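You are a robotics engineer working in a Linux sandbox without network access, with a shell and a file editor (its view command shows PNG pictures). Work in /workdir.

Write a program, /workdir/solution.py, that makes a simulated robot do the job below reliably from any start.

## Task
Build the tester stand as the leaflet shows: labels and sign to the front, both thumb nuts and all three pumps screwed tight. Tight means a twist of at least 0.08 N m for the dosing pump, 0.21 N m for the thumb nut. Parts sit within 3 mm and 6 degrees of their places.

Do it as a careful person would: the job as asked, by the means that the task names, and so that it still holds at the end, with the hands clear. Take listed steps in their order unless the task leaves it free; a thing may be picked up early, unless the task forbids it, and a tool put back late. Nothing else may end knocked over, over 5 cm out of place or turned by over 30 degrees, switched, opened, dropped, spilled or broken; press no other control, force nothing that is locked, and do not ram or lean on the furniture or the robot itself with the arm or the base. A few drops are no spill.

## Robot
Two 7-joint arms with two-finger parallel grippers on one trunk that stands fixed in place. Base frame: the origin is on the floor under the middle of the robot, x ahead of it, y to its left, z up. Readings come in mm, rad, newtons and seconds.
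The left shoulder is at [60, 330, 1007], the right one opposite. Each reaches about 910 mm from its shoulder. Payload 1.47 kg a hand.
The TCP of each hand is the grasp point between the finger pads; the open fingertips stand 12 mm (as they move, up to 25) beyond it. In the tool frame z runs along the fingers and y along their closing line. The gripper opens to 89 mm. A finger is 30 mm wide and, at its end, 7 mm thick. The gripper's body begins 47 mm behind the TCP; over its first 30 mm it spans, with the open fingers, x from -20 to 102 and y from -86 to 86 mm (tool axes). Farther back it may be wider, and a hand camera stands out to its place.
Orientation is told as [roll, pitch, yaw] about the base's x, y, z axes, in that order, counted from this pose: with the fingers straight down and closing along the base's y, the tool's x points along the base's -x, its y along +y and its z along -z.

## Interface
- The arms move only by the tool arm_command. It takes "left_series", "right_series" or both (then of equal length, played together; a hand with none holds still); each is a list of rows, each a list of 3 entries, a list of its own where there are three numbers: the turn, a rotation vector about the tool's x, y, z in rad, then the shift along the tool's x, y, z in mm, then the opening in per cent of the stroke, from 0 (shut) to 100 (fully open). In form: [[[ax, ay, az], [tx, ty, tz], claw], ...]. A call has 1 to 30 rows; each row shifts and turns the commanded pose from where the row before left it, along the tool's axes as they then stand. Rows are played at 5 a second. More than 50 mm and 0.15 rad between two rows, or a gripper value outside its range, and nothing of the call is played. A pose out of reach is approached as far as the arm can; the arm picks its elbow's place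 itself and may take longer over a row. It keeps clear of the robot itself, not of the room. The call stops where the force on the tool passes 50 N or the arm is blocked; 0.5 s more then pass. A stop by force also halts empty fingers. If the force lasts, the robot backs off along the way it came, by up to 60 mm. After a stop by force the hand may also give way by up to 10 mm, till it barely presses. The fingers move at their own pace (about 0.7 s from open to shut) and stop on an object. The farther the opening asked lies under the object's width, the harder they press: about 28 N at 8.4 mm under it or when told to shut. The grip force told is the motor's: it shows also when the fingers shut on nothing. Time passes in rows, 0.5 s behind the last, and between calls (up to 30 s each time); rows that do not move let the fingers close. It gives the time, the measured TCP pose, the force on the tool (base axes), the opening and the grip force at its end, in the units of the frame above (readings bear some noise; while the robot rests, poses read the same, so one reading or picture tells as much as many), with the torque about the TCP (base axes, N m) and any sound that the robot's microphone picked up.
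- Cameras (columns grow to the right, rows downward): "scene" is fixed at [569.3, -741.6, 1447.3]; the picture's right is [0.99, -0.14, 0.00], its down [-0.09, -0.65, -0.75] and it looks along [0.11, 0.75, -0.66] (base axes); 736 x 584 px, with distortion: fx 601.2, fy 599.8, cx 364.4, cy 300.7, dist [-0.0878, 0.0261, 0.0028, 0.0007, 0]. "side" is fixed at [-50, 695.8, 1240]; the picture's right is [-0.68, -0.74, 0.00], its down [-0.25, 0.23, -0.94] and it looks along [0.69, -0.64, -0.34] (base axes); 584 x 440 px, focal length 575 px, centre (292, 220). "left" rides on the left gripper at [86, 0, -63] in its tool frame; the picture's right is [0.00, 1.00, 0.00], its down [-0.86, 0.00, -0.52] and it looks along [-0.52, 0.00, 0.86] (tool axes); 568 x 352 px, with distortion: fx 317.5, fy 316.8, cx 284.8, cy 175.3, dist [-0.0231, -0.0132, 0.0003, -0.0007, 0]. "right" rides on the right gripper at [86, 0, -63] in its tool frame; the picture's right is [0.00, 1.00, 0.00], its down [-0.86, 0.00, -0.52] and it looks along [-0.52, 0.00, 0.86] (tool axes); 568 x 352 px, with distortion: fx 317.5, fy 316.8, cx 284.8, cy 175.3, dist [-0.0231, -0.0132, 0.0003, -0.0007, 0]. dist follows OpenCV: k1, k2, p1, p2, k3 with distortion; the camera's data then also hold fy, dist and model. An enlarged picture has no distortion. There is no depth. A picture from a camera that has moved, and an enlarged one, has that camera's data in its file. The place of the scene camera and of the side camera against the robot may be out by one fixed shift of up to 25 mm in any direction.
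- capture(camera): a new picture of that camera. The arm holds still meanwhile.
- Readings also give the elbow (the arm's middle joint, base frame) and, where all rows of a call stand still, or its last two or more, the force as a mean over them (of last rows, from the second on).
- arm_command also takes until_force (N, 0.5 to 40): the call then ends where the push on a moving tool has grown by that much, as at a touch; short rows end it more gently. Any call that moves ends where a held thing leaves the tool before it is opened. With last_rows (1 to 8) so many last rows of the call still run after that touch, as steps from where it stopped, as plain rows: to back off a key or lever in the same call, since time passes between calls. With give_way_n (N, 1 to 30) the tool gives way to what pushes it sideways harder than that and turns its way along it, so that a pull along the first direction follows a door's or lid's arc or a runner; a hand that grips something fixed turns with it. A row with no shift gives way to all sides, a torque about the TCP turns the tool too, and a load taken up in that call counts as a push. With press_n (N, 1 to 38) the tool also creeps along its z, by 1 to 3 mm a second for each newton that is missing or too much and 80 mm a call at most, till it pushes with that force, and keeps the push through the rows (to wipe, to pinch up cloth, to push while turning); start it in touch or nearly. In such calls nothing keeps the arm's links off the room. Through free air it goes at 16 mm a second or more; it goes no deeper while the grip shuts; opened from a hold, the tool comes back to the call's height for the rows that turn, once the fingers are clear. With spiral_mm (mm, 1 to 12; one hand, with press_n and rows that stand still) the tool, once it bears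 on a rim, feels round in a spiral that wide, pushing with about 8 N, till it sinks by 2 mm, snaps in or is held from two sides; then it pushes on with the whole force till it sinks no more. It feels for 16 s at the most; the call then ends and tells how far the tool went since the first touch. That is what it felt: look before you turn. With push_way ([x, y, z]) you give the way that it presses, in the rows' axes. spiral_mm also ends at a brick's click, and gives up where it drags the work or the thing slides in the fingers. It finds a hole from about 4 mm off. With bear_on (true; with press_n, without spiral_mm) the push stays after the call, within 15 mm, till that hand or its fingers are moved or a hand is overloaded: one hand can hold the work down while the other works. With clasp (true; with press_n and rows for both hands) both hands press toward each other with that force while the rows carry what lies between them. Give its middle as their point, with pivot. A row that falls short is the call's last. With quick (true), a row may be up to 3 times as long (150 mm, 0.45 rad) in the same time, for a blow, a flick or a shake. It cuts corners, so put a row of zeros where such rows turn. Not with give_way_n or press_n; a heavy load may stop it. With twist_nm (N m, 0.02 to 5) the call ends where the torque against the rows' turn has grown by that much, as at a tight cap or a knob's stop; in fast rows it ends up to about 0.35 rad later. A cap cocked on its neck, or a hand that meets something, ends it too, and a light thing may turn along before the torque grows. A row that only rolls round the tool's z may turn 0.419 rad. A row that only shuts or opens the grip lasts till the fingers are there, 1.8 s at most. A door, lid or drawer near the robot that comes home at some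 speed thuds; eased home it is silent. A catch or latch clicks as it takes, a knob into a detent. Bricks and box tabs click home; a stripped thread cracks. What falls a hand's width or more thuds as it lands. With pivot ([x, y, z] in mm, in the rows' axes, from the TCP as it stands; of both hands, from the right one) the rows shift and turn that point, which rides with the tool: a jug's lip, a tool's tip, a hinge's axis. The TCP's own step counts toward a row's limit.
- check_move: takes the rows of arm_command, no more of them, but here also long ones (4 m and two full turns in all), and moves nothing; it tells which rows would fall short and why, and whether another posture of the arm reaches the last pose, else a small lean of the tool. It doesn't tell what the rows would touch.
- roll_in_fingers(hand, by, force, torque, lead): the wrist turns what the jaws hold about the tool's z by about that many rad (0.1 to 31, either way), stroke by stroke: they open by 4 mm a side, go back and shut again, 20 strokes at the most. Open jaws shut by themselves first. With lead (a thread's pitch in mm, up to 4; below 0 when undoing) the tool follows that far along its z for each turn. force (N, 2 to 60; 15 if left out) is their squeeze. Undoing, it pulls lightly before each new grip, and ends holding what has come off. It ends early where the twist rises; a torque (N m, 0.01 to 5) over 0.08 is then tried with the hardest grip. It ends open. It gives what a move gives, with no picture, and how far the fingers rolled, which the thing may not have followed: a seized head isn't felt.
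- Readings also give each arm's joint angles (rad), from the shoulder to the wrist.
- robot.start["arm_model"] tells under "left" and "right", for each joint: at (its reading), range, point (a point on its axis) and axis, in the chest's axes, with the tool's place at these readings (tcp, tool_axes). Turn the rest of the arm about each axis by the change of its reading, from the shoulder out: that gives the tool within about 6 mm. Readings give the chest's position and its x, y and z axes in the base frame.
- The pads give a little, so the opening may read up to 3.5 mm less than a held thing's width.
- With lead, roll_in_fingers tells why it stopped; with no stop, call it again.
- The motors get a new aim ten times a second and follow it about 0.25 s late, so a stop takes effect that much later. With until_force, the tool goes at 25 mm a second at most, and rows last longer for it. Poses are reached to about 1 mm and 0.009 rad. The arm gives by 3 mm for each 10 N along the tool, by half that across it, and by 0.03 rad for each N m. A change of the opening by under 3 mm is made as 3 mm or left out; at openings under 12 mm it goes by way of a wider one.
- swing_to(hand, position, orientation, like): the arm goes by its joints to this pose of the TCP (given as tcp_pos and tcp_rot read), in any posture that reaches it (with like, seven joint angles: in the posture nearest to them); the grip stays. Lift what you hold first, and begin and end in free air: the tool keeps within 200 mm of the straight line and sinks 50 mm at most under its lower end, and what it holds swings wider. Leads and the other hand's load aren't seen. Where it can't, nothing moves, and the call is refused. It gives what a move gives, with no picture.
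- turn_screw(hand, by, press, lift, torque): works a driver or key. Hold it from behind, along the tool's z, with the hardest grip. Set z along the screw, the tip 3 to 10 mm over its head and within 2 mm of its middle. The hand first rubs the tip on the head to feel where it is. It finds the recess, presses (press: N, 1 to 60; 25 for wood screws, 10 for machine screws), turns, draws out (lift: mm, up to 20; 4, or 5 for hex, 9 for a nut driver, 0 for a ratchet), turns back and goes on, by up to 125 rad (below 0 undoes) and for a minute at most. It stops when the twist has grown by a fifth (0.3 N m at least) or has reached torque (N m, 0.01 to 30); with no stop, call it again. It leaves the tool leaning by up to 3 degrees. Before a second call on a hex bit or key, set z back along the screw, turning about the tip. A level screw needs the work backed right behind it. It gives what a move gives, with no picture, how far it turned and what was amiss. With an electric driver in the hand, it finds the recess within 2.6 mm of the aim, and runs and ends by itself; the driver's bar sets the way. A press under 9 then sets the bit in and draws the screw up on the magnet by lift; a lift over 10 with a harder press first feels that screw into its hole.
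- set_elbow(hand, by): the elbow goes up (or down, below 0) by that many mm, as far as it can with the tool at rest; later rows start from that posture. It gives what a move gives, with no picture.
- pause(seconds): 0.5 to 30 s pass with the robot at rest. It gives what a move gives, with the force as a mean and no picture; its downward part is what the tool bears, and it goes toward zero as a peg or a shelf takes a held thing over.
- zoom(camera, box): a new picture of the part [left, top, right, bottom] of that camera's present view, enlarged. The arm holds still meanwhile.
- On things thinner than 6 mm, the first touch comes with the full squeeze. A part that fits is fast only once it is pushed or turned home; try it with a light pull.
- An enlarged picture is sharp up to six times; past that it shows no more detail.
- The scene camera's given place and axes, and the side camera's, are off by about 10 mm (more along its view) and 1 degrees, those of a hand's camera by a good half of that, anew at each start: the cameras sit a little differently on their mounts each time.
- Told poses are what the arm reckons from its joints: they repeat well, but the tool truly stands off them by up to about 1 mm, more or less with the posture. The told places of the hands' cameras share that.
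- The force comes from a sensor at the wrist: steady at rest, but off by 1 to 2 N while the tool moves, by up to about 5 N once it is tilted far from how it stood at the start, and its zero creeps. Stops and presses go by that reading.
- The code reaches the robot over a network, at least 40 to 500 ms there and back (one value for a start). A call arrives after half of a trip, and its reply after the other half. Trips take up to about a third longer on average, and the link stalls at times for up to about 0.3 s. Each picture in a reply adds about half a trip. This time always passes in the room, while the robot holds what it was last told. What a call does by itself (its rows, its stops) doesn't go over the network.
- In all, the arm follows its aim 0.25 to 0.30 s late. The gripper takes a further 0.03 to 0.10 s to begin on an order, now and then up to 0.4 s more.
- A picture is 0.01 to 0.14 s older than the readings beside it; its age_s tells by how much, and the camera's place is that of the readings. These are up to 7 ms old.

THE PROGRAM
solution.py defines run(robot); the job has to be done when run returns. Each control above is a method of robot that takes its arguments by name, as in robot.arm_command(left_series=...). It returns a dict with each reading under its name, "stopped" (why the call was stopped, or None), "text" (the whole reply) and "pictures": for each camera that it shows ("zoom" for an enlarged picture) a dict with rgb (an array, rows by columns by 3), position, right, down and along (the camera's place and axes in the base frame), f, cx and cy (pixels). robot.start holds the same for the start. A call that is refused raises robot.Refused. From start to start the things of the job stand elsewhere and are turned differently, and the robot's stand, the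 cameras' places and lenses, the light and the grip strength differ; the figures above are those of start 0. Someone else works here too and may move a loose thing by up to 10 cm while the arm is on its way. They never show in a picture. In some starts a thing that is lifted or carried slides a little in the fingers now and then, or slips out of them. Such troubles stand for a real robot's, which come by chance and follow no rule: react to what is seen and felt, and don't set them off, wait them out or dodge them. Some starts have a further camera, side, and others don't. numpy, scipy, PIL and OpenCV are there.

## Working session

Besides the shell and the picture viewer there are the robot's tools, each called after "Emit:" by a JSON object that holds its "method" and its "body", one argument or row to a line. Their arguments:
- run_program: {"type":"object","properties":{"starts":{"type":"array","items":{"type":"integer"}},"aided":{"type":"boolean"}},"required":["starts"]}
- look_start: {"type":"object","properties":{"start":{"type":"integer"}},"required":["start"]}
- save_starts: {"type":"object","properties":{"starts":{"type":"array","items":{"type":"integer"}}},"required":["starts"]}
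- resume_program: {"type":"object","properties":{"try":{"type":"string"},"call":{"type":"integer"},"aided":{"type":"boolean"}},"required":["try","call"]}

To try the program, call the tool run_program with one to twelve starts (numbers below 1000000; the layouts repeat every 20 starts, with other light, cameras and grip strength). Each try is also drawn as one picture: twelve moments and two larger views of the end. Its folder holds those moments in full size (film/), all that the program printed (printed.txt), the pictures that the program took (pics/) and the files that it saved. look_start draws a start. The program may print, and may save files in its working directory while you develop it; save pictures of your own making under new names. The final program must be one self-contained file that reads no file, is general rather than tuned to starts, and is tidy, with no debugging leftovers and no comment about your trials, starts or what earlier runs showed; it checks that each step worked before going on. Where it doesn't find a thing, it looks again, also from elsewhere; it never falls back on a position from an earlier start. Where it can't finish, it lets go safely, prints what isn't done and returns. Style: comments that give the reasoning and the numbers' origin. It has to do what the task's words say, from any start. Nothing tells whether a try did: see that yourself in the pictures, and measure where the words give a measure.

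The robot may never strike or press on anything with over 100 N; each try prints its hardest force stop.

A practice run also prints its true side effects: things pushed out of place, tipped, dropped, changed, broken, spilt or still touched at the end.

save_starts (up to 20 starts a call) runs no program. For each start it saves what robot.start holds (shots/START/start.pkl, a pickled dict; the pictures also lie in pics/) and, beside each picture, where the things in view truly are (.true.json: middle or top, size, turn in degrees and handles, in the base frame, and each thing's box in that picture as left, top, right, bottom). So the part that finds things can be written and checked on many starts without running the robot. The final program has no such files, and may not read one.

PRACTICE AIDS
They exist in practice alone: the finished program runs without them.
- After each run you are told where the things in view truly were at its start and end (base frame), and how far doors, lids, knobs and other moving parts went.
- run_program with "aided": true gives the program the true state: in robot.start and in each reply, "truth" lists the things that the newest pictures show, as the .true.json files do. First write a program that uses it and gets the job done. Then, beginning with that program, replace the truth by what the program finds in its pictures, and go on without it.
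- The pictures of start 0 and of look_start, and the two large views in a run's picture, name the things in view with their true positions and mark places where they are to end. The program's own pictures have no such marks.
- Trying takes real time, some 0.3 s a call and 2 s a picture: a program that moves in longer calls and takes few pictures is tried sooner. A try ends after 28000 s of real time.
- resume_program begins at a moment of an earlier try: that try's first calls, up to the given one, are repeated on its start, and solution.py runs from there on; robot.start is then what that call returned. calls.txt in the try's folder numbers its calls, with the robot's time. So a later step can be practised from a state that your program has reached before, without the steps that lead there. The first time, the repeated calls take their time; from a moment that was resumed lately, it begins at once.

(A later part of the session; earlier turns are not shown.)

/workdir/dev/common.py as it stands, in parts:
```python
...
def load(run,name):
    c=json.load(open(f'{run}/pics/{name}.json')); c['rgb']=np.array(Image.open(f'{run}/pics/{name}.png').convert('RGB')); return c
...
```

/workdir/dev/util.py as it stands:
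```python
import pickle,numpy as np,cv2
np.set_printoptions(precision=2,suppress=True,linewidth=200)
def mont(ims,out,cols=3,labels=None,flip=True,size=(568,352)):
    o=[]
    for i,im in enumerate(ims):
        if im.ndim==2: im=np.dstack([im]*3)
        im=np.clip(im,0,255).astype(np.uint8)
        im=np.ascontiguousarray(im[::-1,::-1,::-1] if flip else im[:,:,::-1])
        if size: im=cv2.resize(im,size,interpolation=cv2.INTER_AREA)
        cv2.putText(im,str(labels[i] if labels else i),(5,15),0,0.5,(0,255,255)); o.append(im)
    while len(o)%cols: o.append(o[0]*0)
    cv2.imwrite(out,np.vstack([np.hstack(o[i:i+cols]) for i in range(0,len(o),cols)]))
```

```bash
cd /workdir && cat src/e_find.py dev/e16.py dev/com2.py dev/v2.py
```

```text
# --------------------------------------------------------------------------------------------
# Finding parts in pictures
# --------------------------------------------------------------------------------------------

CELL = 3.0                                                  # mm to a cell of the top view
TOP_VIEW = np.stack(np.meshgrid(np.arange(497, 870, CELL), np.arange(-630, 631, CELL), indexing="ij"), -1)
SURE = 0.5              # share of a part's expected edges that must be found for it to count as seen


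def at_height(xy, z):
    return np.concatenate([xy, np.full(xy.shape[:-1] + (1,), float(z))], -1)


def covered(shot, things):
    """Mask of the pixels that these things take up in a shot."""
    mask = np.zeros(shot.rgb.shape[:2], np.uint8)
    for thing in things:
        for solid in thing.solids:
            corners = (solid.lo + solid.hi) / 2 + (solid.hi - solid.lo + 2) / 2 * grid(*[(1, 1)] * 3)
            seen = shot.camera.inv(thing.place(shot)(corners))
            if seen[:, 2].min() > 5:
                cv2.fillConvexPoly(mask, cv2.convexHull(np.clip(shot.pixels(seen), -5e3, 5e3).astype(np.int32)), 1)
    return mask > 0


def likeness(shot, part, bench):
    """For each pixel, from 0 to 1, how much it has the part's colour. Most of the bench in view is bare."""
    tone = part.tone(cv2.GaussianBlur(shot.rgb, (0, 0), 1.0)).astype(np.float32)
    uv = shot.project(at_height(TOP_VIEW[4::4, ::4], bench))
    above = tone - np.median(sample(tone, uv[shot.within(uv)]))
    return np.clip(np.minimum(above - part.contrast[0], part.contrast[1] - above) / 0.15 + 0.5, 0, 1)


def slide(view, mask):
    return cv2.filter2D(view, -1, mask, borderType=cv2.BORDER_CONSTANT)


def candidates(shots, part, stances, others, bench):
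    """Poses at which the part's colour fills its cross-sections and ends round them, the best first.

    A stance is a pose that gives the height and the axes. The pictures are laid out as top views at
    three heights within the part, and its cross-sections at these heights are slid over them.
    """
    layers = []
    for shot in shots:
        free = ~covered(shot, [fingers(shot)] + [o for o in others if o.tone is part.tone])
        layers.append(np.dstack([likeness(shot, part, bench) * free, free]).astype(np.float32))
    own = Thing(part.name, [s for s in part.solids if s.own])
    body, found = surface(own.solids, 6.0), []
    for stance in stances:
        radius = np.linalg.norm((body @ stance.R.T)[:, :2], axis=1).max()
        heights = np.quantile((body @ stance.R.T)[:, 2], [0.2, 0.5, 0.8])
        views = np.zeros((3,) + TOP_VIEW.shape, np.float32)
        for view, height in zip(views, heights):
            for shot, layer in zip(shots, layers):
                uv = shot.project(at_height(TOP_VIEW, stance.p[2] + height))
                view += sample(layer, uv) * shot.within(uv)[..., None]
        cells = grid((radius + 10, CELL), (radius + 10, CELL))
        side = math.isqrt(len(cells))
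        own.pose = Pose(R=stance.R)
        gaps = np.array([own.distance(at_height(cells, height)).reshape(side, side) for height in heights])
        masks = np.dstack(list(gaps < 1) + [np.abs(gaps.min(0) - 7) < 3]).astype(np.float32)
        best, best_yaw = np.zeros(TOP_VIEW.shape[:2]), np.zeros(TOP_VIEW.shape[:2])
        for yaw in yaws_to_try(part, stance)[0]:
            turned = cv2.warpAffine(masks, cv2.getRotationMatrix2D((side // 2, side // 2), yaw, 1), (side, side))
            *cores, halo = cv2.split(turned)
            inside = sum(slide(view, core) for view, core in zip(views, cores))
            around = slide(views.mean(0), halo)
            score = inside[..., 0] / np.maximum(inside[..., 1], 0.7 * np.sum(cores))
            score -= 0.6 * around[..., 0] / np.maximum(around[..., 1], 0.3 * halo.sum())
            best_yaw[score > best], best = yaw, np.maximum(best, score)
        for _ in range(4):
            cell = np.unravel_index(best.argmax(), best.shape)
            if best[cell] > 0.2:
                found.append((best[cell], Pose(vec(*TOP_VIEW[cell], stance.p[2]), rz(best_yaw[cell]) @ stance.R)))
            best[np.linalg.norm(TOP_VIEW - TOP_VIEW[cell], axis=-1) < 25] = 0
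    return sorted(found, key=lambda f: -f[0])


def yaws_to_try(part, stance):
    """Yaws for the search by colour, and further turns from the best of those for the search by edges."""
    period = part.period if stance.tilt < 45 else 360
    length = np.abs(stance.R @ (part.hi - part.lo))[:2].max()
    if length > 80:
        return np.arange(-period / 2, period / 2, 5.0), np.linspace(-5, 5, 7)
    return [0.0], np.arange(-period / 2, period / 2, period / 20) if period else [0.0]


def surface(solids, spacing):
    """Points all over the faces of solids, about `spacing` apart."""
    out = []
    for solid in solids:
        axes = [np.linspace(a, b, math.ceil((b - a) / spacing) + 1) for a, b in zip(solid.lo, solid.hi)]
        points = np.stack(np.meshgrid(*axes), -1).reshape(-1, 3)
        points = points[Box(*zip(solid.lo, solid.hi)).distance(points) > -1e-6]
        if isinstance(solid, Rod):
            way = (points - solid.mid)[:, :2]
            points[:, :2] = solid.mid[:2] + unit(way) * np.abs(way).max(1, keepdims=True)
        out.append(points)
    return np.concatenate(out)


def refine(shots, part, others, spread=(3, 3, 0.5, 0, 0, 4), reaches=(3, 2, 2)):
    """Fit the part's pose to its edges, from where it is thought to be. Gives the share of edges found."""
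    return agreement(fit([(s, part) for s in shots], [Free(part, "pose", spread)], others, reaches))


def home_in(shots, part, pose, turns, others, span=7.5):
    """Search the edges within `span` mm of a pose and at these turns from it, then fit."""
    poses = [Pose(pose.p, rz(yaw) @ pose.R) for yaw in turns]
    search(shots, part, poses, grid((span, 1.5), (span, 1.5), (0, 1)), others)
    return refine(shots, part, others)


def find(shots, part, stances, others, bench):
    """Look for a part all over the bench. Sets its pose, or leaves it as it was if the part isn't seen."""
    best, best_pose = 0.0, part.pose
    for fill, pose in candidates(shots, part, stances, others, bench)[:4]:
        if fill + 1 > best:
            share = home_in(shots, part, pose, yaws_to_try(part, pose)[1], others)
            if share > SURE and fill + share > best:
                best, best_pose = fill + share, part.pose
    part.pose = best_pose
    return best > 0


def find_fingers(hand, shots):
    """Shift the camera's mount, which may be 15 mm off its told place, till the fingers fit the pictures."""
    jaws = fingers(shots[0])
    search(shots, jaws, [Pose()], grid((15, 1.5), (12, 1.5), (20, 2)), [])
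    hand.mount = hand.mount.shifted(-jaws.pose.p)
    fit([(s, fingers(s)) for s in shots], [Free(hand, "mount", (9, 9, 9, 0, 0, 0))], [], (3, 2, 2))


def calibrate(hand, shots, base, others):
    """Fit the camera's mount and the base's pose to views of the base from several sides, and to the fingers."""
    rough, outlines = base.pose, []
    for shot in shots:
        # Each view is matched on its own first: a mount that is off by a degree moves the base by 5 mm,
        # which is more than the distance between its many parallel edges.
        home_in([shot], base, rough, np.linspace(-3, 3, 7), others, span=12)
        free = Free(base, "pose", (4, 4, 6, 1, 1, 2))
        views = fit([(shot, base), (shot, fingers(shot))], [free], others, (3, 2, 2))
        outlines += views if agreement(views) > SURE else []
    base.pose = rough
    frees = [Free(hand, "mount", (5, 5, 5, 1, 1, 1)), Free(base, "pose", (9, 9, 9, 0, 0, 3))]
    if outlines:
        solve(outlines, frees, (30, 15, 8, 4, 2))
    pairs = [(shot, thing) for shot in shots for thing in (base, fingers(shot))]
    return agreement([o for o in fit(pairs, frees, others, (2, 1.5, 1.5)) if o.thing is base])


def face_label(shots, bottle, others, bench):
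    """Turn a bottle's model by quarter turns till its label is on the side that lacks the bottle's colour.

    Gives False if the pictures show neither the label nor all three bare sides.
    """
    mid, half = (bottle.label.lo + bottle.label.hi) / 2, (bottle.label.hi - bottle.label.lo) / 2
    patch, bare = mid + 0.7 * half * grid((0, 1), (1, 0.25), (1, 0.25)), np.full((len(shots), 4), np.nan)
    sides = [bottle.pose @ Pose(R=rz(90 * k)) for k in range(4)]
    for i, shot in enumerate(shots):
        colour = likeness(shot, bottle, bench)
        for k, side in enumerate(sides):
            points = side(patch)
            uv = shot.project(points)
            seen = shot.within(uv) & ~hidden(shot, points, [o for o in others if o is not bottle] + [fingers(shot)])
            if unit(shot.camera.p - side(mid)) @ -side.R[:, 0] > 0.2 and seen.mean() > 0.4:
                bare[i, k] = sample(colour, uv[seen]).mean()
    bare = np.array([np.nanmean(b) if np.isfinite(b).any() else np.nan for b in bare.T])
    choices = np.flatnonzero(bare < 0.5) if (bare < 0.5).any() else np.flatnonzero(np.isnan(bare))
    if len(choices) == 1:
        bottle.pose = sides[choices[0]]
    return len(choices) == 1
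import pickle
def run(robot):
    LOG=[]
    H=[Hand(robot,'left'),Hand(robot,'right')]
    def snap(h,tag):
        c=robot.capture(camera=h.name)['pictures'][h.name]; LOG.append((tag,h.name,h.pose.p,h.pose.R,h.width,c))
    for h in H:
        g=h.viewpoint(vec(630,290*h.side,790),12*h.side,44,380); h.swing(g); h.move(g); snap(h,'side')
    for h in H:
        s=h.side
        for tgt,yaw,slope,d in (((690,0,770),0,33,300),((685,0,770),150,14,260),((690,20*s,770),-100,33,260)):
            g=h.viewpoint(vec(*tgt),yaw*s,slope,d)
            h.move(g); snap(h,'base')
        g=h.viewpoint(vec(640,290*s,790),100*s,25,330); h.move(h.pose.shifted([-60,0,60]),g); snap(h,'side2')
        h.move(Pose([480,380*s,1020],hand_axes(180)))
    pickle.dump(LOG,open('log.pkl','wb'))
import sys,json,glob,time,pickle
exec(open('/workdir/dev/util.py').read())
for _f in sorted(glob.glob('/workdir/src/*.py')): exec(compile(open(_f).read(),_f,'exec'))
class FakeHand:
    def __init__(s,name):
        s.name=name; s.width=88.8; s.side=1 if name=='left' else -1
        a=math.radians(31.144)
        s.told_mount=Pose([86.2,0,-62.4],np.array([[0,1,0],[-math.cos(a),0,-math.sin(a)],[-math.sin(a),0,math.cos(a)]]).T); s.mount=s.told_mount; s.pose=Pose()
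def mstr(H): return '%s %s'%(H.mount.p-H.told_mount.p,np.degrees(turn_of(H.mount.R@H.told_mount.R.T)))
def loadlog(f):
    H={n:FakeHand(n) for n in ('left','right')}; out=[]
    for tag,n,p,R,w,c in pickle.load(open(f,'rb')):
        H[n].width=w; H[n].pose=Pose(p,R); s=Shot(c,H[n]); s.tag=tag; out.append(s)
    return H,out
def truth(k):
    th={}
    for f in glob.glob(f'/workdir/shots/{k%20}/pics/*.true.json'):
        for t in json.load(open(f))['things']: th[(t['name'],tuple(t['centre']))]=t
    T=[t for k,t in sorted(th.items())]; out=[]
    bs=sorted([t for t in T if 'bottle' in t['name']],key=lambda t:t['centre'][1])
    def P(t): return Pose(t['centre'][:2]+[t['foot_top_z'][0]],rz(t['yaw']+90))
    for t,(c,f) in zip(bs,(('orange',orange),('yellow',yellow),('green',green))):
        o=Bottle(c,f); o.pose=P(t); out.append(o)
    for t in T:
        n=t['name'].split()[-1]
        o={'plate':Plate,'tray':Tray,'sign':Sign,'nut':lambda:Nut('nut'),'pump':lambda:Pump('pump')}.get(n,lambda:None)()
        if o: o.pose=P(t).shifted([7,0,78] if n=='pump' else [0,0,0]); out.append(o)
    b=Base(); b.pose=Pose([700,0,740])
    return [b]+out
def draw(shot,outs,sc=2,tol=1.3,im=None):
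    if im is None: im=cv2.resize(np.clip(shot.rgb,0,255).astype(np.uint8),None,fx=sc,fy=sc,interpolation=cv2.INTER_CUBIC)
    for o in outs:
        if o.shot is not shot: continue
        ok=(o.weight>0)&(np.abs(o.misfit())<tol) if hasattr(o,'weight') else np.ones(len(o.points),bool)
        for p,g in zip(o.pixels(),ok):
            cv2.circle(im,tuple(int(round(((v+.5)*sc-.5)*16)) for v in p),14,(0,255,255) if g else (255,0,0),-1,cv2.LINE_AA,4)
    return im
def wire(shot,thing,sc=3,col=(255,0,0)):
    im=cv2.resize(np.clip(shot.rgb,0,255).astype(np.uint8),None,fx=sc,fy=sc,interpolation=cv2.INTER_CUBIC)
    for th in (thing if isinstance(thing,list) else [thing]):
      pl=th.place(shot); eye=pl.inv(shot.camera.p)
      for s in th.solids:
        for sh,t,p in s.edges(eye,1.5):
            ok=th.hit(eye,unit(sh-eye))[0]>np.linalg.norm(sh-eye,axis=1)-1.5
            ok&=shot.camera.inv(pl(p))[:,2]>20
            for q in shot.project(pl(p[ok])): cv2.circle(im,tuple(int(round(((np.clip(v,-999,2999)+.5)*sc-.5)*16)) for v in q),10,col,-1,cv2.LINE_AA,4)
    return im
RUNS=sorted(glob.glob('/workdir/runs/022_start*'))
def num(r): return int(r.split('start')[-1])
exec(open('dev/com2.py').read())
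M=pickle.load(open('dev/mounts2.pkl','rb'))
_h=home_in
def home_in(*a,**k):
    global last
    r=_h(*a,**k); last.append(round(r,2)); return r
for r in RUNS[int(sys.argv[1]):int(sys.argv[2])]:
    H,S=loadlog(r+'/log.pkl'); T=truth(num(r))
    for h in H.values(): h.mount=Pose(*M[num(r),h.name])
    ss=[s for s in S if s.tag!='base']+[S[2],S[6]]
    known=[T[0]]; print(num(r))
    for p in [Sign(),Bottle('orange',orange),Bottle('yellow',yellow),Bottle('green',green),Plate(),Tray(),Pump('pump'),Pump('pump'),Pump('pump'),Nut('nut'),Nut('nut')]:
        t=time.time(); last=[]
        ok=find(ss,p,[Pose([0,0,740+p.fixture])],known,740)
        if not ok: print('  MISSED',p.name,last); continue
        lab=face_label(ss,p,known,740) if isinstance(p,Bottle) else ''
        if lab: refine(ss,p,known)
        tt=min([q for q in T if q.name==p.name],key=lambda q:np.linalg.norm(q.pose.p-p.pose.p))
        print('  %-14s'%p.name,p.pose.p-tt.pose.p,round(wrap(p.pose.yaw-tt.pose.yaw),1) if p.period else '',lab,last,round(time.time()-t,1))
        known.append(p)
```

```bash
cd /workdir && cat dev/lib1.py dev/e7.py dev/e8.py dev/e11.py dev/e13.py dev/e14.py dev/e15.py dev/util.py dev/v1.py
```

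```text
import pickle
np.set_printoptions(precision=2,suppress=True,linewidth=200)
VERB=1
STROKE=88.8
class Hand:
    def __init__(s,robot,name):
        s.robot,s.name=robot,name
        s.read(robot.start); s.aim=s.pose; s.opening=s.width if robot.start[name+'_gripper_force']<3 else max(0,s.width-9)
        s.kin=Kin(robot.start if 'arm_model' in robot.start else pickle.load(open('/workdir/shots/0/start.pkl','rb')),name)
    def read(s,r):
        n=s.name; s.reply=r
        s.pose=Pose(r[n+'_tcp_pos'],Rotation.from_euler('xyz',r[n+'_tcp_rot']).as_matrix()@DOWN)
        s.force=np.array(r[n+'_wrist_force']); s.moment=np.array(r[n+'_moment']); s.width=r[n+'_width']; s.squeeze=r[n+'_gripper_force']; s.joints=np.array(r[n+'_joint angles'])
        return r
    def show(s,tag):
        r=s.reply
        print('%-12s t=%.1f %s F%s M%s w=%.1f g=%.1f %s %s'%(tag,r['clock'],s.pose,s.force,s.moment,s.width,s.squeeze,r['stopped'] and r['stopped'][:70] or '',{k:v for k,v in r.items() if not k.startswith(('left','right','chest','stopped')) and k not in('text','stopped','clock','pictures','truth','taken')} or ''))
    def path(s,goal,step=45,angle=0.14,start=None,pivot=(0,0,0)):
        a=s.aim if start is None else start
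        rv=turn_of(a.R.T@goal.R); pa,pb=a(pivot),goal(pivot)
        n=max(1,math.ceil(max((np.linalg.norm(pb-pa)+np.linalg.norm(np.cross(rv,pivot)))/step,np.linalg.norm(rv)/angle)))
        out=[]
        for i in range(1,n+1):
            R=a.R@turn(rv*i/n); out.append(Pose(pa+(pb-pa)*i/n-R@np.array(pivot,float),R))
        return out
    def rows(s,poses):
        out=[];a=s.aim
        for b in poses:
            d=a.inv@b; out.append([turn_of(d.R).tolist(),d.p.tolist(),float(np.clip(100*s.opening/STROKE,0,100))]); a=b
        return out
    def play(s,poses,tag='',**kw):
        for i in range(0,len(poses),30):
            part=poses[i:i+30]
            r=s.read(s.robot.arm_command(**{s.name+'_series':s.rows(part)},**kw))
            s.aim=part[-1]
            if r['stopped'] or 'press_n' in kw or 'give_way_n' in kw: s.aim=s.pose
            if r['stopped']: break
        if VERB and tag: s.show(tag)
        return r
    def go(s,*goals,step=45,angle=0.14,still=0,tag='',pivot=(0,0,0),**kw):
        poses=[];a=s.aim
        for g in goals: poses+=s.path(g,step,angle,a,pivot); a=g
        return s.play(poses+[a]*still,tag,**kw)
    def exact(s,goal,tol=0.25,tag='',**kw):
        s.go(goal,still=2,**kw)
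        for i in range(4):
            e=goal.p-s.pose.p; w=turn_of(goal.R@s.pose.R.T)
            if np.linalg.norm(e)<tol and np.linalg.norm(w)<0.004: break
            s.go(s.aim.nudged(np.r_[e,w]),still=1)
        s.aim=goal
        if tag: s.show(tag+' %d'%i)
    def grip(s,mm,tag=''):
        s.opening=mm; return s.play([s.aim],tag)
    def rest(s,tag='',t=0.5):
        s.read(s.robot.pause(seconds=t))
        if tag: s.show(tag)
    def swing(s,goal,tag=''):
        q,e=s.kin.ik(goal.p,goal.R)
        s.read(s.robot.swing_to(hand=s.name,position=goal.p.tolist(),orientation=Rotation.from_matrix(goal.R@DOWN).as_euler('xyz').tolist(),like=q.tolist()))
        s.aim=s.pose
        if tag: s.show(tag)
    def touch(s,d,force=3,step=2,tag=''):
        return s.go(s.aim.shifted(np.array(d,float)),step=step,until_force=force,tag=tag)
    def snap(s,tag,cam=None,box=None):
        cam=cam or s.name
        c=(s.robot.zoom(camera=cam,box=box)['pictures']['zoom'] if box else s.robot.capture(camera=cam)['pictures'][cam])
        LOG.append((tag,cam,{k:v for k,v in s.reply.items() if k not in('pictures','arm_model')},c)); return c
    def stretch(s,pose):
        sh=vec(60,330 if s.name=='left' else -330,1007); z=pose.R[:,2]; d=pose.p-247*z-sh
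        return math.hypot(d@z,np.linalg.norm(d-(d@z)*z)-76)
LOG=[]
def dump(): pickle.dump(LOG,open('log.pkl','wb'))
def P(x,y,z,yaw,lean=0): return Pose([x,y,z],hand_axes(yaw,lean))
def run(robot):
    L,R=Hand(robot,'left'),Hand(robot,'right')
    L.swing(P(480,330,1000,180),'swingL')
    R.swing(P(500,-330,1000,-90),'swingR')
    c=robot.start['pictures']['scene']
    R.go(P(520,-330,1000,-90,-40),still=2,tag='show')
    d=R.pose([0,0,-50])-c['position']; u=c['cx']+c['f']*(d@c['right'])/(d@c['along']); v=c['cy']+c['f']*(d@c['down'])/(d@c['along'])
    for w in (88.8,50,30,0):
        R.grip(w); R.rest(); R.snap('profile','scene',[int(u-130),int(max(0,v-104)),int(u+130),int(v+104)])
    R.grip(24)
    T=Pose([638,-281,740],rz(3)); G=Pose([-17,-20,8+23.5],hand_axes(-90))
    R.go((T@G).up(150)); R.snap('tray'); R.go((T@G).up(40)); R.snap('tray'); R.exact(T@G,tag='at tray')
    R.grip(0,'gripped'); R.snap('trayheld')
    R.go(R.aim.up(150),still=2,tag='lifted'); R.snap('trayheld')
    B=Pose([700,0,740]); D=B@Pose([-41.2,0,14])
    R.go((D@G).up(136)); R.snap('trayheld'); R.exact((D@G).up(10),tag='hover'); R.snap('trayheld')
    R.touch([0,0,-14],4,2,'down'); R.rest('rest')
    R.grip(14,'open'); R.go(R.aim.up(150),still=1); R.snap('trayin')
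    R.go(P(500,-330,1000,-150))
    for (x,y,yaw),ty in (((568,216,9),-72),((586,307,20),72),((567,406,-13),0)):
        T=Pose([x,y,740],rz(yaw)); G=Pose([0,0,64+22.5],hand_axes(180,-16)); G=G.shifted([-4,0,0])
        L.opening=64; L.go((T@G).up(130),still=1); L.snap('bottle');L.go((T@G).up(55),still=1); L.snap('bottle'); L.exact(T@G,tag='at bottle')
        L.grip(30,'gripped'); L.snap('bottleheld')
        L.go(L.aim.up(135),still=2,tag='lifted'); L.snap('bottleheld')
        D=B@Pose([10,ty,14])
        L.go((D@G).shifted([-70,0,121]),(D@G).shifted([-70,0,50]),(D@G).up(40)); L.exact((D@G).up(26),tag='hover'); L.snap('bottleheld')
        L.touch([0,0,-30],5,3,'down'); L.rest('rest')
        L.grip(52,'open'); L.go(L.aim.up(55),L.aim.shifted([-70,0,130]),still=1,tag='away'); L.snap('bottlein')
    dump()
def run(robot):
    print(robot.start.keys())
    L,R=Hand(robot,'left'),Hand(robot,'right'); L.rest(); R.rest(); L.opening=60;R.opening=14
    B=Pose([700,0,740])
    T=Pose([685,330,756]); G=Pose([0,7,0+19],hand_axes(90,-20))
    L.go(P(600,250,1000,130),P(640,330,1000,90)); L.snap('plate')
    L.go((T@G).up(60),still=1); L.snap('plate'); L.exact(T@G,tag='at plate')
    L.grip(30,'gripped'); L.snap('plateheld')
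    L.go(L.aim.up(30),(T@G).shifted([-40,0,140]),still=2,tag='lifted'); L.snap('plateheld')
    D=B@Pose([10,0,96])
    L.go((D@G).shifted([-40,0,60]),(D@G).up(45)); L.exact((D@G).up(32),tag='hover'); L.snap('plateheld')
    L.touch([0,0,-36],6,3,'down'); L.rest('rest'); L.snap('plateheld')
    L.grip(60,'open'); L.go(L.aim.up(55),L.aim.shifted([-70,0,130]),still=1,tag='away'); L.snap('platein')
    L.go(P(520,330,1000,180))
    T=Pose([558,-235,740]); G=Pose([0,0,5+23.5],hand_axes(-180))
    R.opening=50; R.go(P(540,-240,900,-180),(T@G).up(60),still=1); R.snap('nut'); R.exact(T@G,tag='at nut')
    R.grip(10,'gripped'); R.snap('nutheld')
    R.go(R.aim.up(150),still=2,tag='lifted')
    D=B@Pose([10,-126,123])
    R.go((D@G).up(25)); R.snap('nutheld'); R.exact((D@G).up(3),tag='hover'); R.snap('nutheld')
    R.touch([0,0,-28],4,2,'down'); R.rest('rest'); R.snap('nutheld')
    dump()
def run(robot):
    L,R=Hand(robot,'left'),Hand(robot,'right'); L.rest(); R.rest(); L.opening=60;R.opening=40
    print([t for t in R.reply.get('truth',[])])
    B=Pose([700,0,740])
    R.go(R.aim.up(80)); R.opening=50; R.go(P(660,-200,950,90),P(660,-230,960,180,-10))
    for y0,y1,lean in ((-230,72,-18),(-300,0,-12),(-370,-72,-8)):
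        T=Pose([755,y0,832]); G=Pose([-23*math.sin(math.radians(-lean))*0.6,0,2+23.7+15*math.sin(math.radians(-lean))],hand_axes(180,lean))
        R.opening=46
        R.go((T@G).shifted([-40,0,100]),(T@G).up(55),still=1); R.snap('pump'); R.exact(T@G,tag='at pump')
        R.grip(10,'gripped'); R.snap('pumpheld')
        R.go(R.aim.up(90),step=20,still=2,tag='lifted'); R.snap('pumpheld')
        D=B@Pose([10,y1,118],rz(28))
        R.go(R.aim.shifted([-45,0,20]),(D@G).up(86)); R.exact((D@G).up(82),tag='hover'); R.snap('pumpheld')
        R.touch([0,0,-100],3,5,'down'); R.rest('rest'); R.snap('pumpheld')
        R.grip(46,'open'); R.go(R.aim.up(55),R.aim.shifted([-70,0,100]),still=1,tag='away'); R.snap('pumpin')
    print([t for t in R.reply.get('truth',[])])
    dump()
def run(robot):
    L,R=Hand(robot,'left'),Hand(robot,'right'); L.rest(); R.rest(); L.opening=60;R.opening=44
    def roll(a,tag,step=0.2,still=0,**kw):
        n=math.ceil(abs(a)/step); ps=[R.aim@Pose(R=turn(EZ*a*(i+1)/n)) for i in range(n)]
        return R.play(ps+ps[-1:]*still,tag,**kw)
    T=turn(vec(0.453,-0.891,0)*math.radians(4))
    def at(z,yaw): return Pose([710,0,z],T@hand_axes(yaw))@Pose([0,0,-16])
    z=864; 
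    for k in range(7):
        R.go(P(705,-3,z+64,-150,-9))
        y=-151 if k==0 else -61
        T2=turn(vec(0.453,-0.891,0)*math.radians(9))
        R.go(Pose(at(z+48,y).p,T2@hand_axes(y))); R.exact(at(z,y),tol=0.5)
        R.grip(10,'grip'); done=False
        for j in range(1 if k==0 else 2):
            r=roll(math.pi/2,'fwd',press_n=4,twist_nm=0.09)
            if r['stopped']: done=True; break
        if done: break
        z=R.pose([0,0,16])[2]
        R.grip(44); R.go(Pose(R.aim.p+[0,0,48],T2@hand_axes(-241)))
    R.rest('rest')
    for k in range(6):
        r=roll(0.05,'fine',still=2)
        if 'sound' in r['text']: print([l for l in r['text'].split('\n') if 'sound' in l])
    R.grip(44,'open'); R.go(R.aim.shifted([-10,-5,60])); R.snap('end'); R.go(P(520,-330,1000,-180))
    T=Pose([770,290,746]); G=Pose([0,0,190-30+24],hand_axes(90,-15))
    L.opening=30; L.go(P(600,330,1050,130),(T@G).shifted([-60,0,90]),(T@G).up(60),still=1,tag='above'); L.snap('sign'); L.exact(T@G,tag='at sign'); L.grip(0,'gripped'); L.snap('signheld')
    L.go(L.aim.up(45),step=15,still=2,tag='lifted');L.snap('signheld')
    dump()
def run(robot):
    L,R=Hand(robot,'left'),Hand(robot,'right'); L.rest(); R.rest(); L.opening=44;R.opening=44
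    R.go(P(520,-330,1000,-180))
    # portrait of the right gripper
    R.go(P(520,-120,960,-180)); L.go(P(500,250,960,150,-20),P(500,130,900,90,-90),step=40,tag='portrait')
    for yaw,w in ((-180,88.8),(-90,88.8),(-90,44),(-90,0)):
        R.opening=w; R.go(P(520,-120,900,yaw),still=4); L.rest(); L.snap('portrait')
    L.go(P(500,250,960,150,-20)); R.go(P(520,-330,1000,-180))
    H=L
    def roll(a,tag,step=0.2,still=0,**kw):
        n=math.ceil(abs(a)/step); ps=[H.aim@Pose(R=turn(EZ*a*(i+1)/n)) for i in range(n)]
        return H.play(ps+ps[-1:]*still,tag,**kw)
    z=879; X,Y=710.5,71.5
    for k in range(6):
        y=208 if k==0 else 253
        H.go(P(X,Y,z+44,170,-5),P(X,Y,z+44,y)); H.exact(P(X,Y,z,y),tol=0.5)
        H.grip(10,'grip'); 
        r=roll(math.pi*(0.75 if k==0 else 1),'fwd',press_n=4,twist_nm=0.12)
        if r['stopped']: break
        z=H.pose.p[2]
        H.grip(44); H.go(H.aim.up(44))
    H.rest('rest')
    for k in range(10):
        r=roll(0.04,'fine',still=2)
    H.grip(44,'open'); H.go(H.aim.up(60)); H.snap('end'); H.go(P(560,250,1000,150))
    T=Pose([770,290,746]); G=Pose([0,-5,190-3],hand_axes(90,-50)); 
    def S(t,h=0): return T.up(h)@Pose(R=ry(-t))@G
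    print([round(L.stretch(g)) for g in (S(2.5),S(4,20),S(5,35),S(4)@Pose([0,0,-45]))])
    L.opening=36; pre=Pose(S(2.5).p,S(4).R)@Pose([0,0,-45]); L.go(pre.shifted([-60,0,20]),pre,still=1,tag='above'); L.snap('sign'); L.exact(S(2.5),tag='at sign'); L.grip(0,'gripped'); L.snap('signheld')
    for h,t in ((10,2.8),(20,3.3),(30,4),(40,5)):
        L.go(S(t,h),step=5,still=2,tag='lift');
    L.snap('signheld')
    T=Pose([757,0,754])
    L.go(L.aim.shifted([-20,0,0]),S(4,35).shifted([0,290,0]),S(3,35),step=30,tag='over');  L.exact(S(1.5,20),tag='hover'); L.snap('signheld')
    L.go(S(0.8,10),S(0,-2),step=2,until_force=4,tag='down'); L.rest('rest'); L.snap('signheld')
    L.grip(24,'open'); L.go(L.aim@Pose([0,0,-45]),tag='off'); L.snap('signin')
    dump()
def run(robot):
    L,R=Hand(robot,'left'),Hand(robot,'right')
    L.swing(P(520,330,1020,150),'swingL'); R.swing(P(450,-380,1020,-150),'swingR')
    T=Pose([770,290,746]); G=Pose([0,-57,187.5],hand_axes(90,-60)); 
    def S(t,h=0): return T.up(h)@Pose(R=ry(-t))@G
    L.opening=30; pre=S(2,45); L.go(pre.shifted([-100,0,0]),pre,still=1,tag='above'); L.snap('sign'); L.go(S(0.5,15)); L.go(S(0.2),still=3,tag='at sign'); L.snap('sign'); L.grip(0,'gripped'); L.snap('signheld')
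    for h,t in ((5,0.3),(12,0.4),(20,0.8),(30,1.5),(40,3)):
        L.go(S(t,h),step=5,still=2,tag='lift');
    L.snap('signheld')
    T=Pose([757,0,754])
    L.go(L.aim.shifted([-13,0,0]),S(3,32),step=30,tag='over'); L.go(S(1.2,20),still=3,tag='hover'); L.snap('signheld')
    L.go(S(0.8,10),S(0.2,-3),step=2,until_force=4,tag='down'); L.rest('rest'); L.snap('signheld')
    L.grip(24,'open'); L.go(S(1,20),S(2,45),tag='off'); L.snap('signin')
    L.go(L.aim.shifted([-100,0,0]))
    dump()
import pickle,numpy as np,cv2
np.set_printoptions(precision=2,suppress=True,linewidth=200)
def mont(ims,out,cols=3,labels=None,flip=True,size=(568,352)):
    o=[]
    for i,im in enumerate(ims):
        if im.ndim==2: im=np.dstack([im]*3)
        im=np.clip(im,0,255).astype(np.uint8)
        im=np.ascontiguousarray(im[::-1,::-1,::-1] if flip else im[:,:,::-1])
        if size: im=cv2.resize(im,size,interpolation=cv2.INTER_AREA)
        cv2.putText(im,str(labels[i] if labels else i),(5,15),0,0.5,(0,255,255)); o.append(im)
    while len(o)%cols: o.append(o[0]*0)
    cv2.imwrite(out,np.vstack([np.hstack(o[i:i+cols]) for i in range(0,len(o),cols)]))
exec(open('dev/com2.py').read())
M={}
for r in RUNS:
    H,S=loadlog(r+'/log.pkl'); T=truth(num(r))
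    for h in H.values():
        ss=[s for s in S if s.hand is h]; t=time.time()
        find_fingers(h,ss); m0=h.mount
        bs=[s for s in ss if s.tag=='base']
        b=Base(); c=candidates(bs,b,[Pose([0,0,740])],[],740); t1=time.time()
        b.pose=c[0][1]
        a=calibrate(h,bs,b,[])
        print(num(r),h.name,round(c[0][0],2),c[0][1],b.pose,mstr(h),round(a,2),round(t1-t,1),round(time.time()-t1,1))
        M[num(r),h.name]=(h.mount.p,h.mount.R)
pickle.dump(M,open('dev/mounts2.pkl','wb'))
```

View /workdir/start0/pics/000_scene.png

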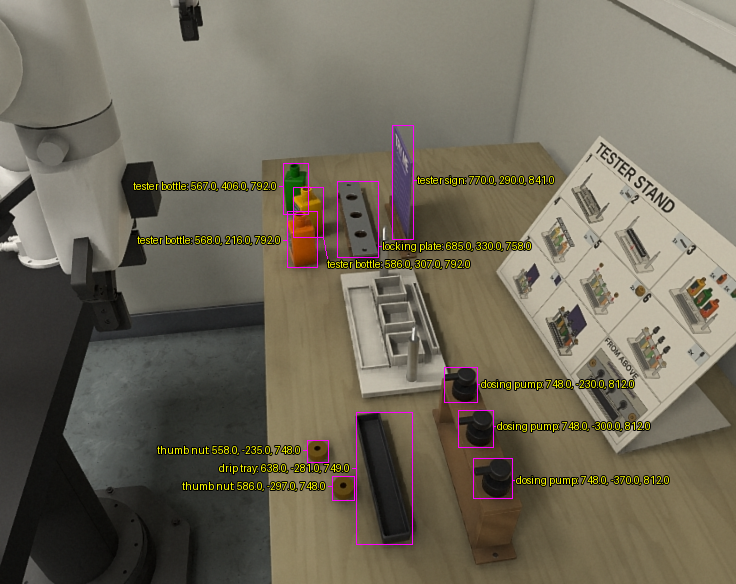

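```bash
cd /workdir && ls runs | head -40; for r in 011 012 013 015 017; do echo == $r; grep -E "^(down|rest|fwd|fine|grip|hover|open)" runs/${r}_start0/printed.txt | cut -c1-230 | head -22; done; python3 -c "
import pickle
s=pickle.load(open('shots/0/start.pkl','rb'))
for j in s['arm_model']['left']['joints'] if 'joints' in s['arm_model']['left'] else s['arm_model']['left']: print(j)
"
```

```text
002_start1
003_start1
004_start1
005_start1
007_start0
008_start0
009_start1
009_start2
009_start3
009_start4
010_start0
011_start0
012_start0
013_start0
014_start0
015_start0
016_start0
017_start0
018_start0
019_start0
022_start21
022_start26
022_start30
022_start31
022_start32
022_start33
022_start34
022_start35
022_start36
022_start37
022_start38
022_start39
== 011
gripped      t=29.0 (619.9, -301.0, 768.6; yaw -87.1, tilt 0.4) F[-0.1  0.4 -0.1] M[-0.07  0.    0.01] w=2.7 g=24.5  {"right joints allow a turn about the tool's z of": [5.236, -2.094]}
hover 3      t=39.3 (641.5, -19.7, 795.2; yaw -90.0, tilt 0.4) F[-0.1  0.2 -0.8] M[-0.06 -0.01  0.02] w=2.7 g=25.1  {"right joints allow a turn about the tool's z of": [4.538, -2.269]}
down         t=41.5 (641.8, -20.8, 787.1; yaw -90.0, tilt 0.2) F[-0.3 -0.6  0.1] M[0.01 0.02 0.05] w=2.7 g=24.7 stopped in row 7 (right hand): the force on the tool changed by as much as was asked; the commanded pose now lies on t
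rest         t=42.6 (642.3, -20.3, 788.0; yaw -90.0, tilt 0.1) F[-0.1 -2.5  1.5] M[ 0.16 -0.01  0.01] w=2.7 g=25.0  
open         t=43.7 (641.7, -19.6, 787.5; yaw -90.0, tilt 0.0) F[-0.2  0.  -0.1] M[ 0.01 -0.02  0.01] w=14.0 g=0.1  {"right joints allow a turn about the tool's z of": [4.538, -2.269]}
gripped      t=57.9 (564.2, 215.3, 827.3; yaw -171.1, tilt 16.0) F[-0.3  0.5  0.7] M[-0.04  0.    0.01] w=42.4 g=27.9  {"left joints allow a turn about the tool's z of": [4.189, -3.316]}
hover 3      t=68.4 (706.4, -72.3, 866.1; yaw 179.8, tilt 16.2) F[ 0.  -0.1 -1.6] M[0.01 0.01 0.02] w=42.4 g=27.8  {"left joints allow a turn about the tool's z of": [3.84, -2.443]}
down         t=71.5 (706.5, -72.5, 841.3; yaw 179.8, tilt 16.1) F[-0.4 -0.1  0.9] M[0.   0.04 0.02] w=42.4 g=27.7 stopped in row 10 (left hand): the force on the tool changed by as much as was asked; the commanded pose now lies on
rest         t=72.7 (706.5, -72.6, 841.3; yaw 179.8, tilt 16.1) F[-0.3  0.   0.8] M[0.   0.04 0.02] w=42.4 g=27.4  
open         t=73.9 (706.5, -72.5, 841.2; yaw 179.8, tilt 16.1) F[-0.4  0.   0.4] M[-0.01 -0.03  0.03] w=52.1 g=0.0  {"left joints allow a turn about the tool's z of": [3.84, -2.443]}
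gripped      t=87.2 (581.7, 305.0, 827.0; yaw -160.3, tilt 15.9) F[ 0.1 -0.2  0.7] M[ 0.01 -0.01  0.02] w=42.4 g=27.8  {"left joints allow a turn about the tool's z of": [4.189, -3.316]}
hover 3      t=97.4 (705.4, 72.1, 866.5; yaw 179.9, tilt 16.1) F[-0.6  0.3 -1.3] M[-0.03 -0.02  0.02] w=42.4 g=27.5  {"left joints allow a turn about the tool's z of": [4.014, -2.967]}
down         t=100.4 (705.8, 72.1, 840.8; yaw 180.0, tilt 16.1) F[-0.8  0.   0.2] M[0.01 0.08 0.04] w=42.4 g=27.9 stopped in row 10 (left hand): the force on the tool changed by as much as was asked; the commanded pose now lies on
rest         t=101.5 (705.7, 72.1, 840.8; yaw 179.9, tilt 16.1) F[-0.4 -0.1  0.1] M[0.03 0.04 0.03] w=42.4 g=28.1  
open         t=102.5 (706.7, 71.5, 840.9; yaw 179.9, tilt 16.1) F[-0.1 -0.3  0.2] M[0.03 0.   0.03] w=52.1 g=0.1  {"left joints allow a turn about the tool's z of": [4.014, -2.967]}
gripped      t=115.6 (562.8, 406.9, 827.5; yaw 166.8, tilt 15.6) F[ 0.2 -0.1  0.5] M[0.01 0.02 0.01] w=42.4 g=27.9  {"left joints allow a turn about the tool's z of": [3.316, -4.189]}
hover 3      t=126.6 (706.3, -0.4, 866.6; yaw 179.7, tilt 16.1) F[ 0.  -0.1 -1.3] M[0.01 0.02 0.02] w=42.4 g=27.7  {"left joints allow a turn about the tool's z of": [4.014, -2.793]}
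down         t=128.4 (706.2, -0.0, 859.9; yaw 179.7, tilt 16.0) F[-1.7 -0.3  0.4] M[0.1  0.06 0.07] w=42.4 g=27.8 stopped in row 5 (left hand): the force on the tool changed by as much as was asked; the commanded pose now lies on 
rest         t=129.5 (706.2, -0.1, 859.9; yaw 179.7, tilt 16.0) F[-1.2 -0.3 -0.4] M[0.06 0.05 0.05] w=42.4 g=27.7  
open         t=130.6 (706.6, 0.2, 859.4; yaw 179.7, tilt 16.0) F[0.  0.  0.1] M[0.   0.03 0.02] w=52.1 g=0.1  {"left joints allow a turn about the tool's z of": [4.014, -2.793]}
== 012
gripped      t=147.0 (685.6, 337.4, 774.8; yaw 90.4, tilt 20.1) F[ 0.   0.3 -0.5] M[-0.04 -0.02 -0.04] w=48.1 g=28.1  
hover 3      t=157.2 (709.8, 7.2, 888.4; yaw 89.9, tilt 19.9) F[ 0.5  0.5 -2. ] M[-0.06  0.08 -0.04] w=48.1 g=27.5  
down         t=160.4 (710.4, 7.1, 855.6; yaw 89.9, tilt 20.0) F[-0.8  0.7  2.7] M[-0.06  0.07 -0.02] w=48.1 g=27.8  
rest         t=161.5 (710.4, 7.1, 855.6; yaw 89.9, tilt 20.0) F[-0.6  0.8  2.6] M[-0.08  0.08 -0.02] w=48.1 g=28.1  
open         t=163.6 (710.4, 7.1, 855.6; yaw 90.0, tilt 20.0) F[ 0.3  0.3 -0.1] M[-0.03  0.03 -0.01] w=59.7 g=0.0  
gripped      t=177.8 (558.0, -234.8, 768.3; yaw 180.0, tilt 0.1) F[-0.1 -0.1 -0.1] M[0.03 0.01 0.02] w=25.9 g=28.3  
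hover 3      t=187.2 (710.4, -125.8, 894.4; yaw 180.0, tilt 0.2) F[-0.1 -0.1 -0.8] M[0.01 0.   0.02] w=25.9 g=27.9  
down         t=189.1 (710.4, -125.7, 890.5; yaw 180.0, tilt 0.2) F[-1.1 -0.5 -0.3] M[0.05 0.01 0.03] w=25.9 g=27.8 stopped in row 5 (right hand): the force on the tool changed by as much as was asked; the commanded pose now l 
rest         t=190.2 (710.7, -125.7, 890.8; yaw 180.0, tilt 0.2) F[-0.6 -0.3 -0.6] M[ 0.05 -0.02  0.02] w=25.9 g=28.4  
== 013
fwd          t=197.9 (710.3, -126.4, 876.1; yaw -82.6, tilt 0.1) F[-2.5 -2.   3. ] M[ 0.07 -0.03  0.06] w=25.9 g=28.0  
fwd          t=199.8 (709.4, -126.2, 876.0; yaw -145.7, tilt 0.2) F[-4.9 -2.1  1.9] M[ 0.05 -0.06  0.06] w=25.9 g=28.0  
fwd          t=201.6 (709.1, -125.2, 875.5; yaw 151.3, tilt 0.2) F[-3.5 -1.   2.3] M[ 0.01 -0.02  0.06] w=25.9 g=27.7  
fwd          t=203.5 (709.8, -125.0, 875.3; yaw 88.5, tilt 0.2) F[-2.   0.2  2.8] M[ 0.02 -0.02  0.05] w=25.9 g=28.3  
fwd          t=205.3 (710.6, -125.3, 875.2; yaw 25.4, tilt 0.2) F[-1.1  0.7  2. ] M[ 0.06 -0.04  0.04] w=25.9 g=27.7  
open         t=206.4 (710.6, -125.6, 873.7; yaw 25.4, tilt 0.2) F[ 0.  -0.3 -0.5] M[0.06 0.   0.04] w=40.0 g=0.1  
== 015
gripped      t=379.9 (750.5, -230.0, 861.9; yaw -179.8, tilt 18.0) F[ 0.1 -0.1 -0.3] M[0.01 0.03 0.  ] w=30.8 g=27.7  {'truth': [{'name': 'tester bottle', 'centre': [711.0, 72.0, 806.0], 'size': [44.0, 44.0, 104.0], 'yaw': -90.0, 
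hover 3      t=391.8 (706.6, 69.9, 970.3; yaw -152.1, tilt 17.5) F[ 0.1 -0.2 -0.5] M[0.01 0.02 0.01] w=30.8 g=27.8  {'truth': [{'name': 'tester bottle', 'centre': [711.0, 72.0, 806.0], 'size': [44.0, 44.0, 104.0], 'yaw': -90.0, 't
down         t=396.5 (706.9, 70.1, 882.8; yaw -152.1, tilt 17.6) F[-0.1 -0.1  0.3] M[0.02 0.06 0.  ] w=30.8 g=28.3 stopped in row 19 (right hand): the force on the tool changed by as much as was asked; the commanded pose now  {'tr
rest         t=397.6 (706.9, 70.2, 882.8; yaw -152.1, tilt 17.6) F[ 0.1 -0.1 -0.1] M[0.01 0.05 0.  ] w=30.8 g=28.3  {'truth': [{'name': 'tester bottle', 'centre': [711.0, 71.0, 806.0], 'size': [44.0, 44.0, 104.0], 'yaw': -90.0, 't
open         t=399.2 (706.9, 70.2, 882.8; yaw -152.1, tilt 17.6) F[ 0.3  0.  -0.2] M[0.   0.07 0.  ] w=45.9 g=0.1  {'truth': [{'name': 'tester bottle', 'centre': [711.0, 71.0, 806.0], 'size': [44.0, 44.0, 104.0], 'yaw': -90.0, 'ti
gripped      t=411.4 (752.4, -300.1, 860.2; yaw -179.8, tilt 11.8) F[0.2 0.1 0. ] M[-0.04  0.06  0.  ] w=30.8 g=28.3  {'truth': [{'name': 'tester bottle', 'centre': [711.0, 71.0, 806.0], 'size': [44.0, 44.0, 104.0], 'yaw': -90.0, 
hover 3      t=423.2 (707.6, -1.4, 969.1; yaw -152.1, tilt 12.0) F[ 0.1  0.  -0.3] M[-0.01  0.05  0.02] w=30.8 g=27.9  {'truth': [{'name': 'tester bottle', 'centre': [711.0, 71.0, 806.0], 'size': [44.0, 44.0, 104.0], 'yaw': -90.0,
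down         t=427.7 (708.5, -1.2, 886.1; yaw -152.1, tilt 12.0) F[0.4 0.1 0.5] M[-0.01  0.06  0.  ] w=30.8 g=27.8 stopped in row 18 (right hand): the force on the tool changed by as much as was asked; the commanded pose now  {'tr
rest         t=428.8 (708.4, -1.1, 886.1; yaw -152.1, tilt 12.0) F[0.3 0.  0.3] M[-0.03  0.06 -0.01] w=30.8 g=28.4  {'truth': [{'name': 'tester bottle', 'centre': [711.0, 71.0, 806.0], 'size': [44.0, 44.0, 104.0], 'yaw': -90.0, 't
open         t=430.1 (708.3, -1.0, 886.1; yaw -151.8, tilt 12.0) F[0.2 0.1 0. ] M[-0.03  0.06  0.01] w=45.9 g=0.1  {'truth': [{'name': 'tester bottle', 'centre': [711.0, 71.0, 806.0], 'size': [44.0, 44.0, 104.0], 'yaw': -90.0, 'ti
gripped      t=442.0 (753.2, -369.4, 859.9; yaw 179.9, tilt 8.2) F[ 0.2  0.1 -0.1] M[-0.02  0.05  0.02] w=30.8 g=27.8  {'truth': [{'name': 'tester bottle', 'centre': [711.0, 71.0, 806.0], 'size': [44.0, 44.0, 104.0], 'yaw': -90.0,
hover 3      t=452.5 (708.0, -72.8, 968.1; yaw -151.7, tilt 8.1) F[ 0.2  0.2 -0.2] M[-0.05  0.04  0.01] w=30.8 g=27.9  {'truth': [{'name': 'tester bottle', 'centre': [711.0, 71.0, 806.0], 'size': [44.0, 44.0, 104.0], 'yaw': -90.0,
down         t=457.1 (709.1, -72.7, 880.9; yaw -151.7, tilt 8.2) F[0.3 0.3 0.1] M[ 0.01 -0.03  0.  ] w=30.8 g=27.7 stopped in row 19 (right hand): the force on the tool changed by as much as was asked; the commanded pose now  {'tr
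rest         t=458.2 (709.2, -72.7, 880.9; yaw -151.7, tilt 8.1) F[0.1 0.3 0.1] M[0.   0.   0.01] w=30.8 g=28.0  {'truth': [{'name': 'tester bottle', 'centre': [711.0, 71.0, 806.0], 'size': [44.0, 44.0, 104.0], 'yaw': -90.0, 'tilt
open         t=459.5 (709.2, -72.7, 881.0; yaw -151.7, tilt 8.2) F[0.  0.2 0. ] M[-0.04  0.03  0.  ] w=45.9 g=0.1  {'truth': [{'name': 'tester bottle', 'centre': [711.0, 71.0, 806.0], 'size': [44.0, 44.0, 104.0], 'yaw': -90.0, 'ti
== 017
grip         t=468.9 (708.7, -0.6, 879.7; yaw -151.0, tilt 3.9) F[ 0.   0.4 -0.1] M[-0.07  0.01  0.02] w=31.3 g=28.1  
fwd          t=471.7 (707.4, 0.1, 873.7; yaw 118.8, tilt 3.4) F[-0.8 -0.2  3.5] M[-0.22  0.28  0.04] w=31.3 g=27.6  
grip         t=487.2 (708.8, -1.1, 873.5; yaw -61.2, tilt 3.9) F[-0.5  0.4  0.4] M[-0.09  0.09  0.03] w=31.3 g=27.6  
fwd          t=489.7 (709.3, -0.9, 872.3; yaw -151.5, tilt 4.1) F[-1.4  0.2  3.2] M[-0.14  0.01  0.02] w=30.5 g=28.0  
fwd          t=492.6 (708.3, -1.7, 871.1; yaw 118.7, tilt 3.6) F[2.5 1.3 3.2] M[-0.26  0.4   0.04] w=30.8 g=27.8  
grip         t=507.5 (708.6, -0.5, 871.1; yaw -61.4, tilt 3.9) F[-1.   0.1  0.8] M[-0.01  0.12  0.01] w=31.3 g=27.7  
fwd          t=509.8 (709.3, -0.7, 869.6; yaw -151.4, tilt 4.4) F[-1.6 -1.   3.3] M[-0.21  0.03  0.01] w=30.5 g=27.6  
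fwd          t=512.0 (708.3, -2.3, 868.6; yaw 118.4, tilt 3.7) F[2.1 0.8 3.2] M[-0.3   0.46  0.03] w=30.8 g=27.8  
grip         t=525.1 (708.4, -0.7, 868.2; yaw -61.2, tilt 3.7) F[-0.6 -0.2  0.3] M[-0.07  0.05 -0.01] w=30.8 g=28.3  
fwd          t=526.9 (708.0, -1.4, 867.9; yaw -107.0, tilt 3.6) F[-0.2  0.8  0.4] M[-0.03  0.05 -0.03] w=30.8 g=27.8 stopped in row 5 (right hand): the torque grew by the amount asked; th 
rest         t=528.0 (708.1, -1.6, 867.9; yaw -107.0, tilt 3.6) F[-1.4  1.2  0.3] M[ 0.05  0.07 -0.02] w=30.8 g=27.7  
fine         t=529.3 (708.9, -2.2, 868.0; yaw -109.5, tilt 3.5) F[-0.4 -0.1  0.2] M[-0.02  0.09  0.02] w=30.8 g=28.0  
fine         t=530.7 (708.7, -2.1, 868.0; yaw -112.3, tilt 3.4) F[-0.2  0.4  0.3] M[-0.01  0.02  0.03] w=30.8 g=28.1  
fine         t=532.0 (708.1, -2.2, 867.8; yaw -115.1, tilt 3.8) F[0.2 0.3 0.3] M[-0.07  0.07 -0.01] w=30.5 g=27.9  
fine         t=533.2 (708.6, -2.0, 867.7; yaw -118.1, tilt 3.4) F[-1.   0.8  0.3] M[0.01 0.14 0.03] w=30.5 g=28.0  
fine         t=534.5 (708.6, -2.3, 867.8; yaw -120.8, tilt 3.4) F[-0.8  0.8  0.1] M[0.03 0.18 0.01] w=30.5 g=27.6  
fine         t=535.7 (708.4, -2.5, 867.8; yaw -123.7, tilt 3.6) F[-0.4 -0.3  0.6] M[-0.07  0.07  0.03] w=30.5 g=27.6  
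open         t=536.8 (708.3, -2.4, 867.8; yaw -124.1, tilt 3.7) F[-0.1  0.   0. ] M[-0.01  0.    0.01] w=44.3 g=0.1  
gripped      t=555.0 (763.1, 288.9, 929.8; yaw 89.7, tilt 14.9) F[ 7.1 -5.2  6.2] M[ 0.09  0.13 -0.03] w=33.2 g=17.7  
at
range
point
axis
slides
tcp
tool_axes
```

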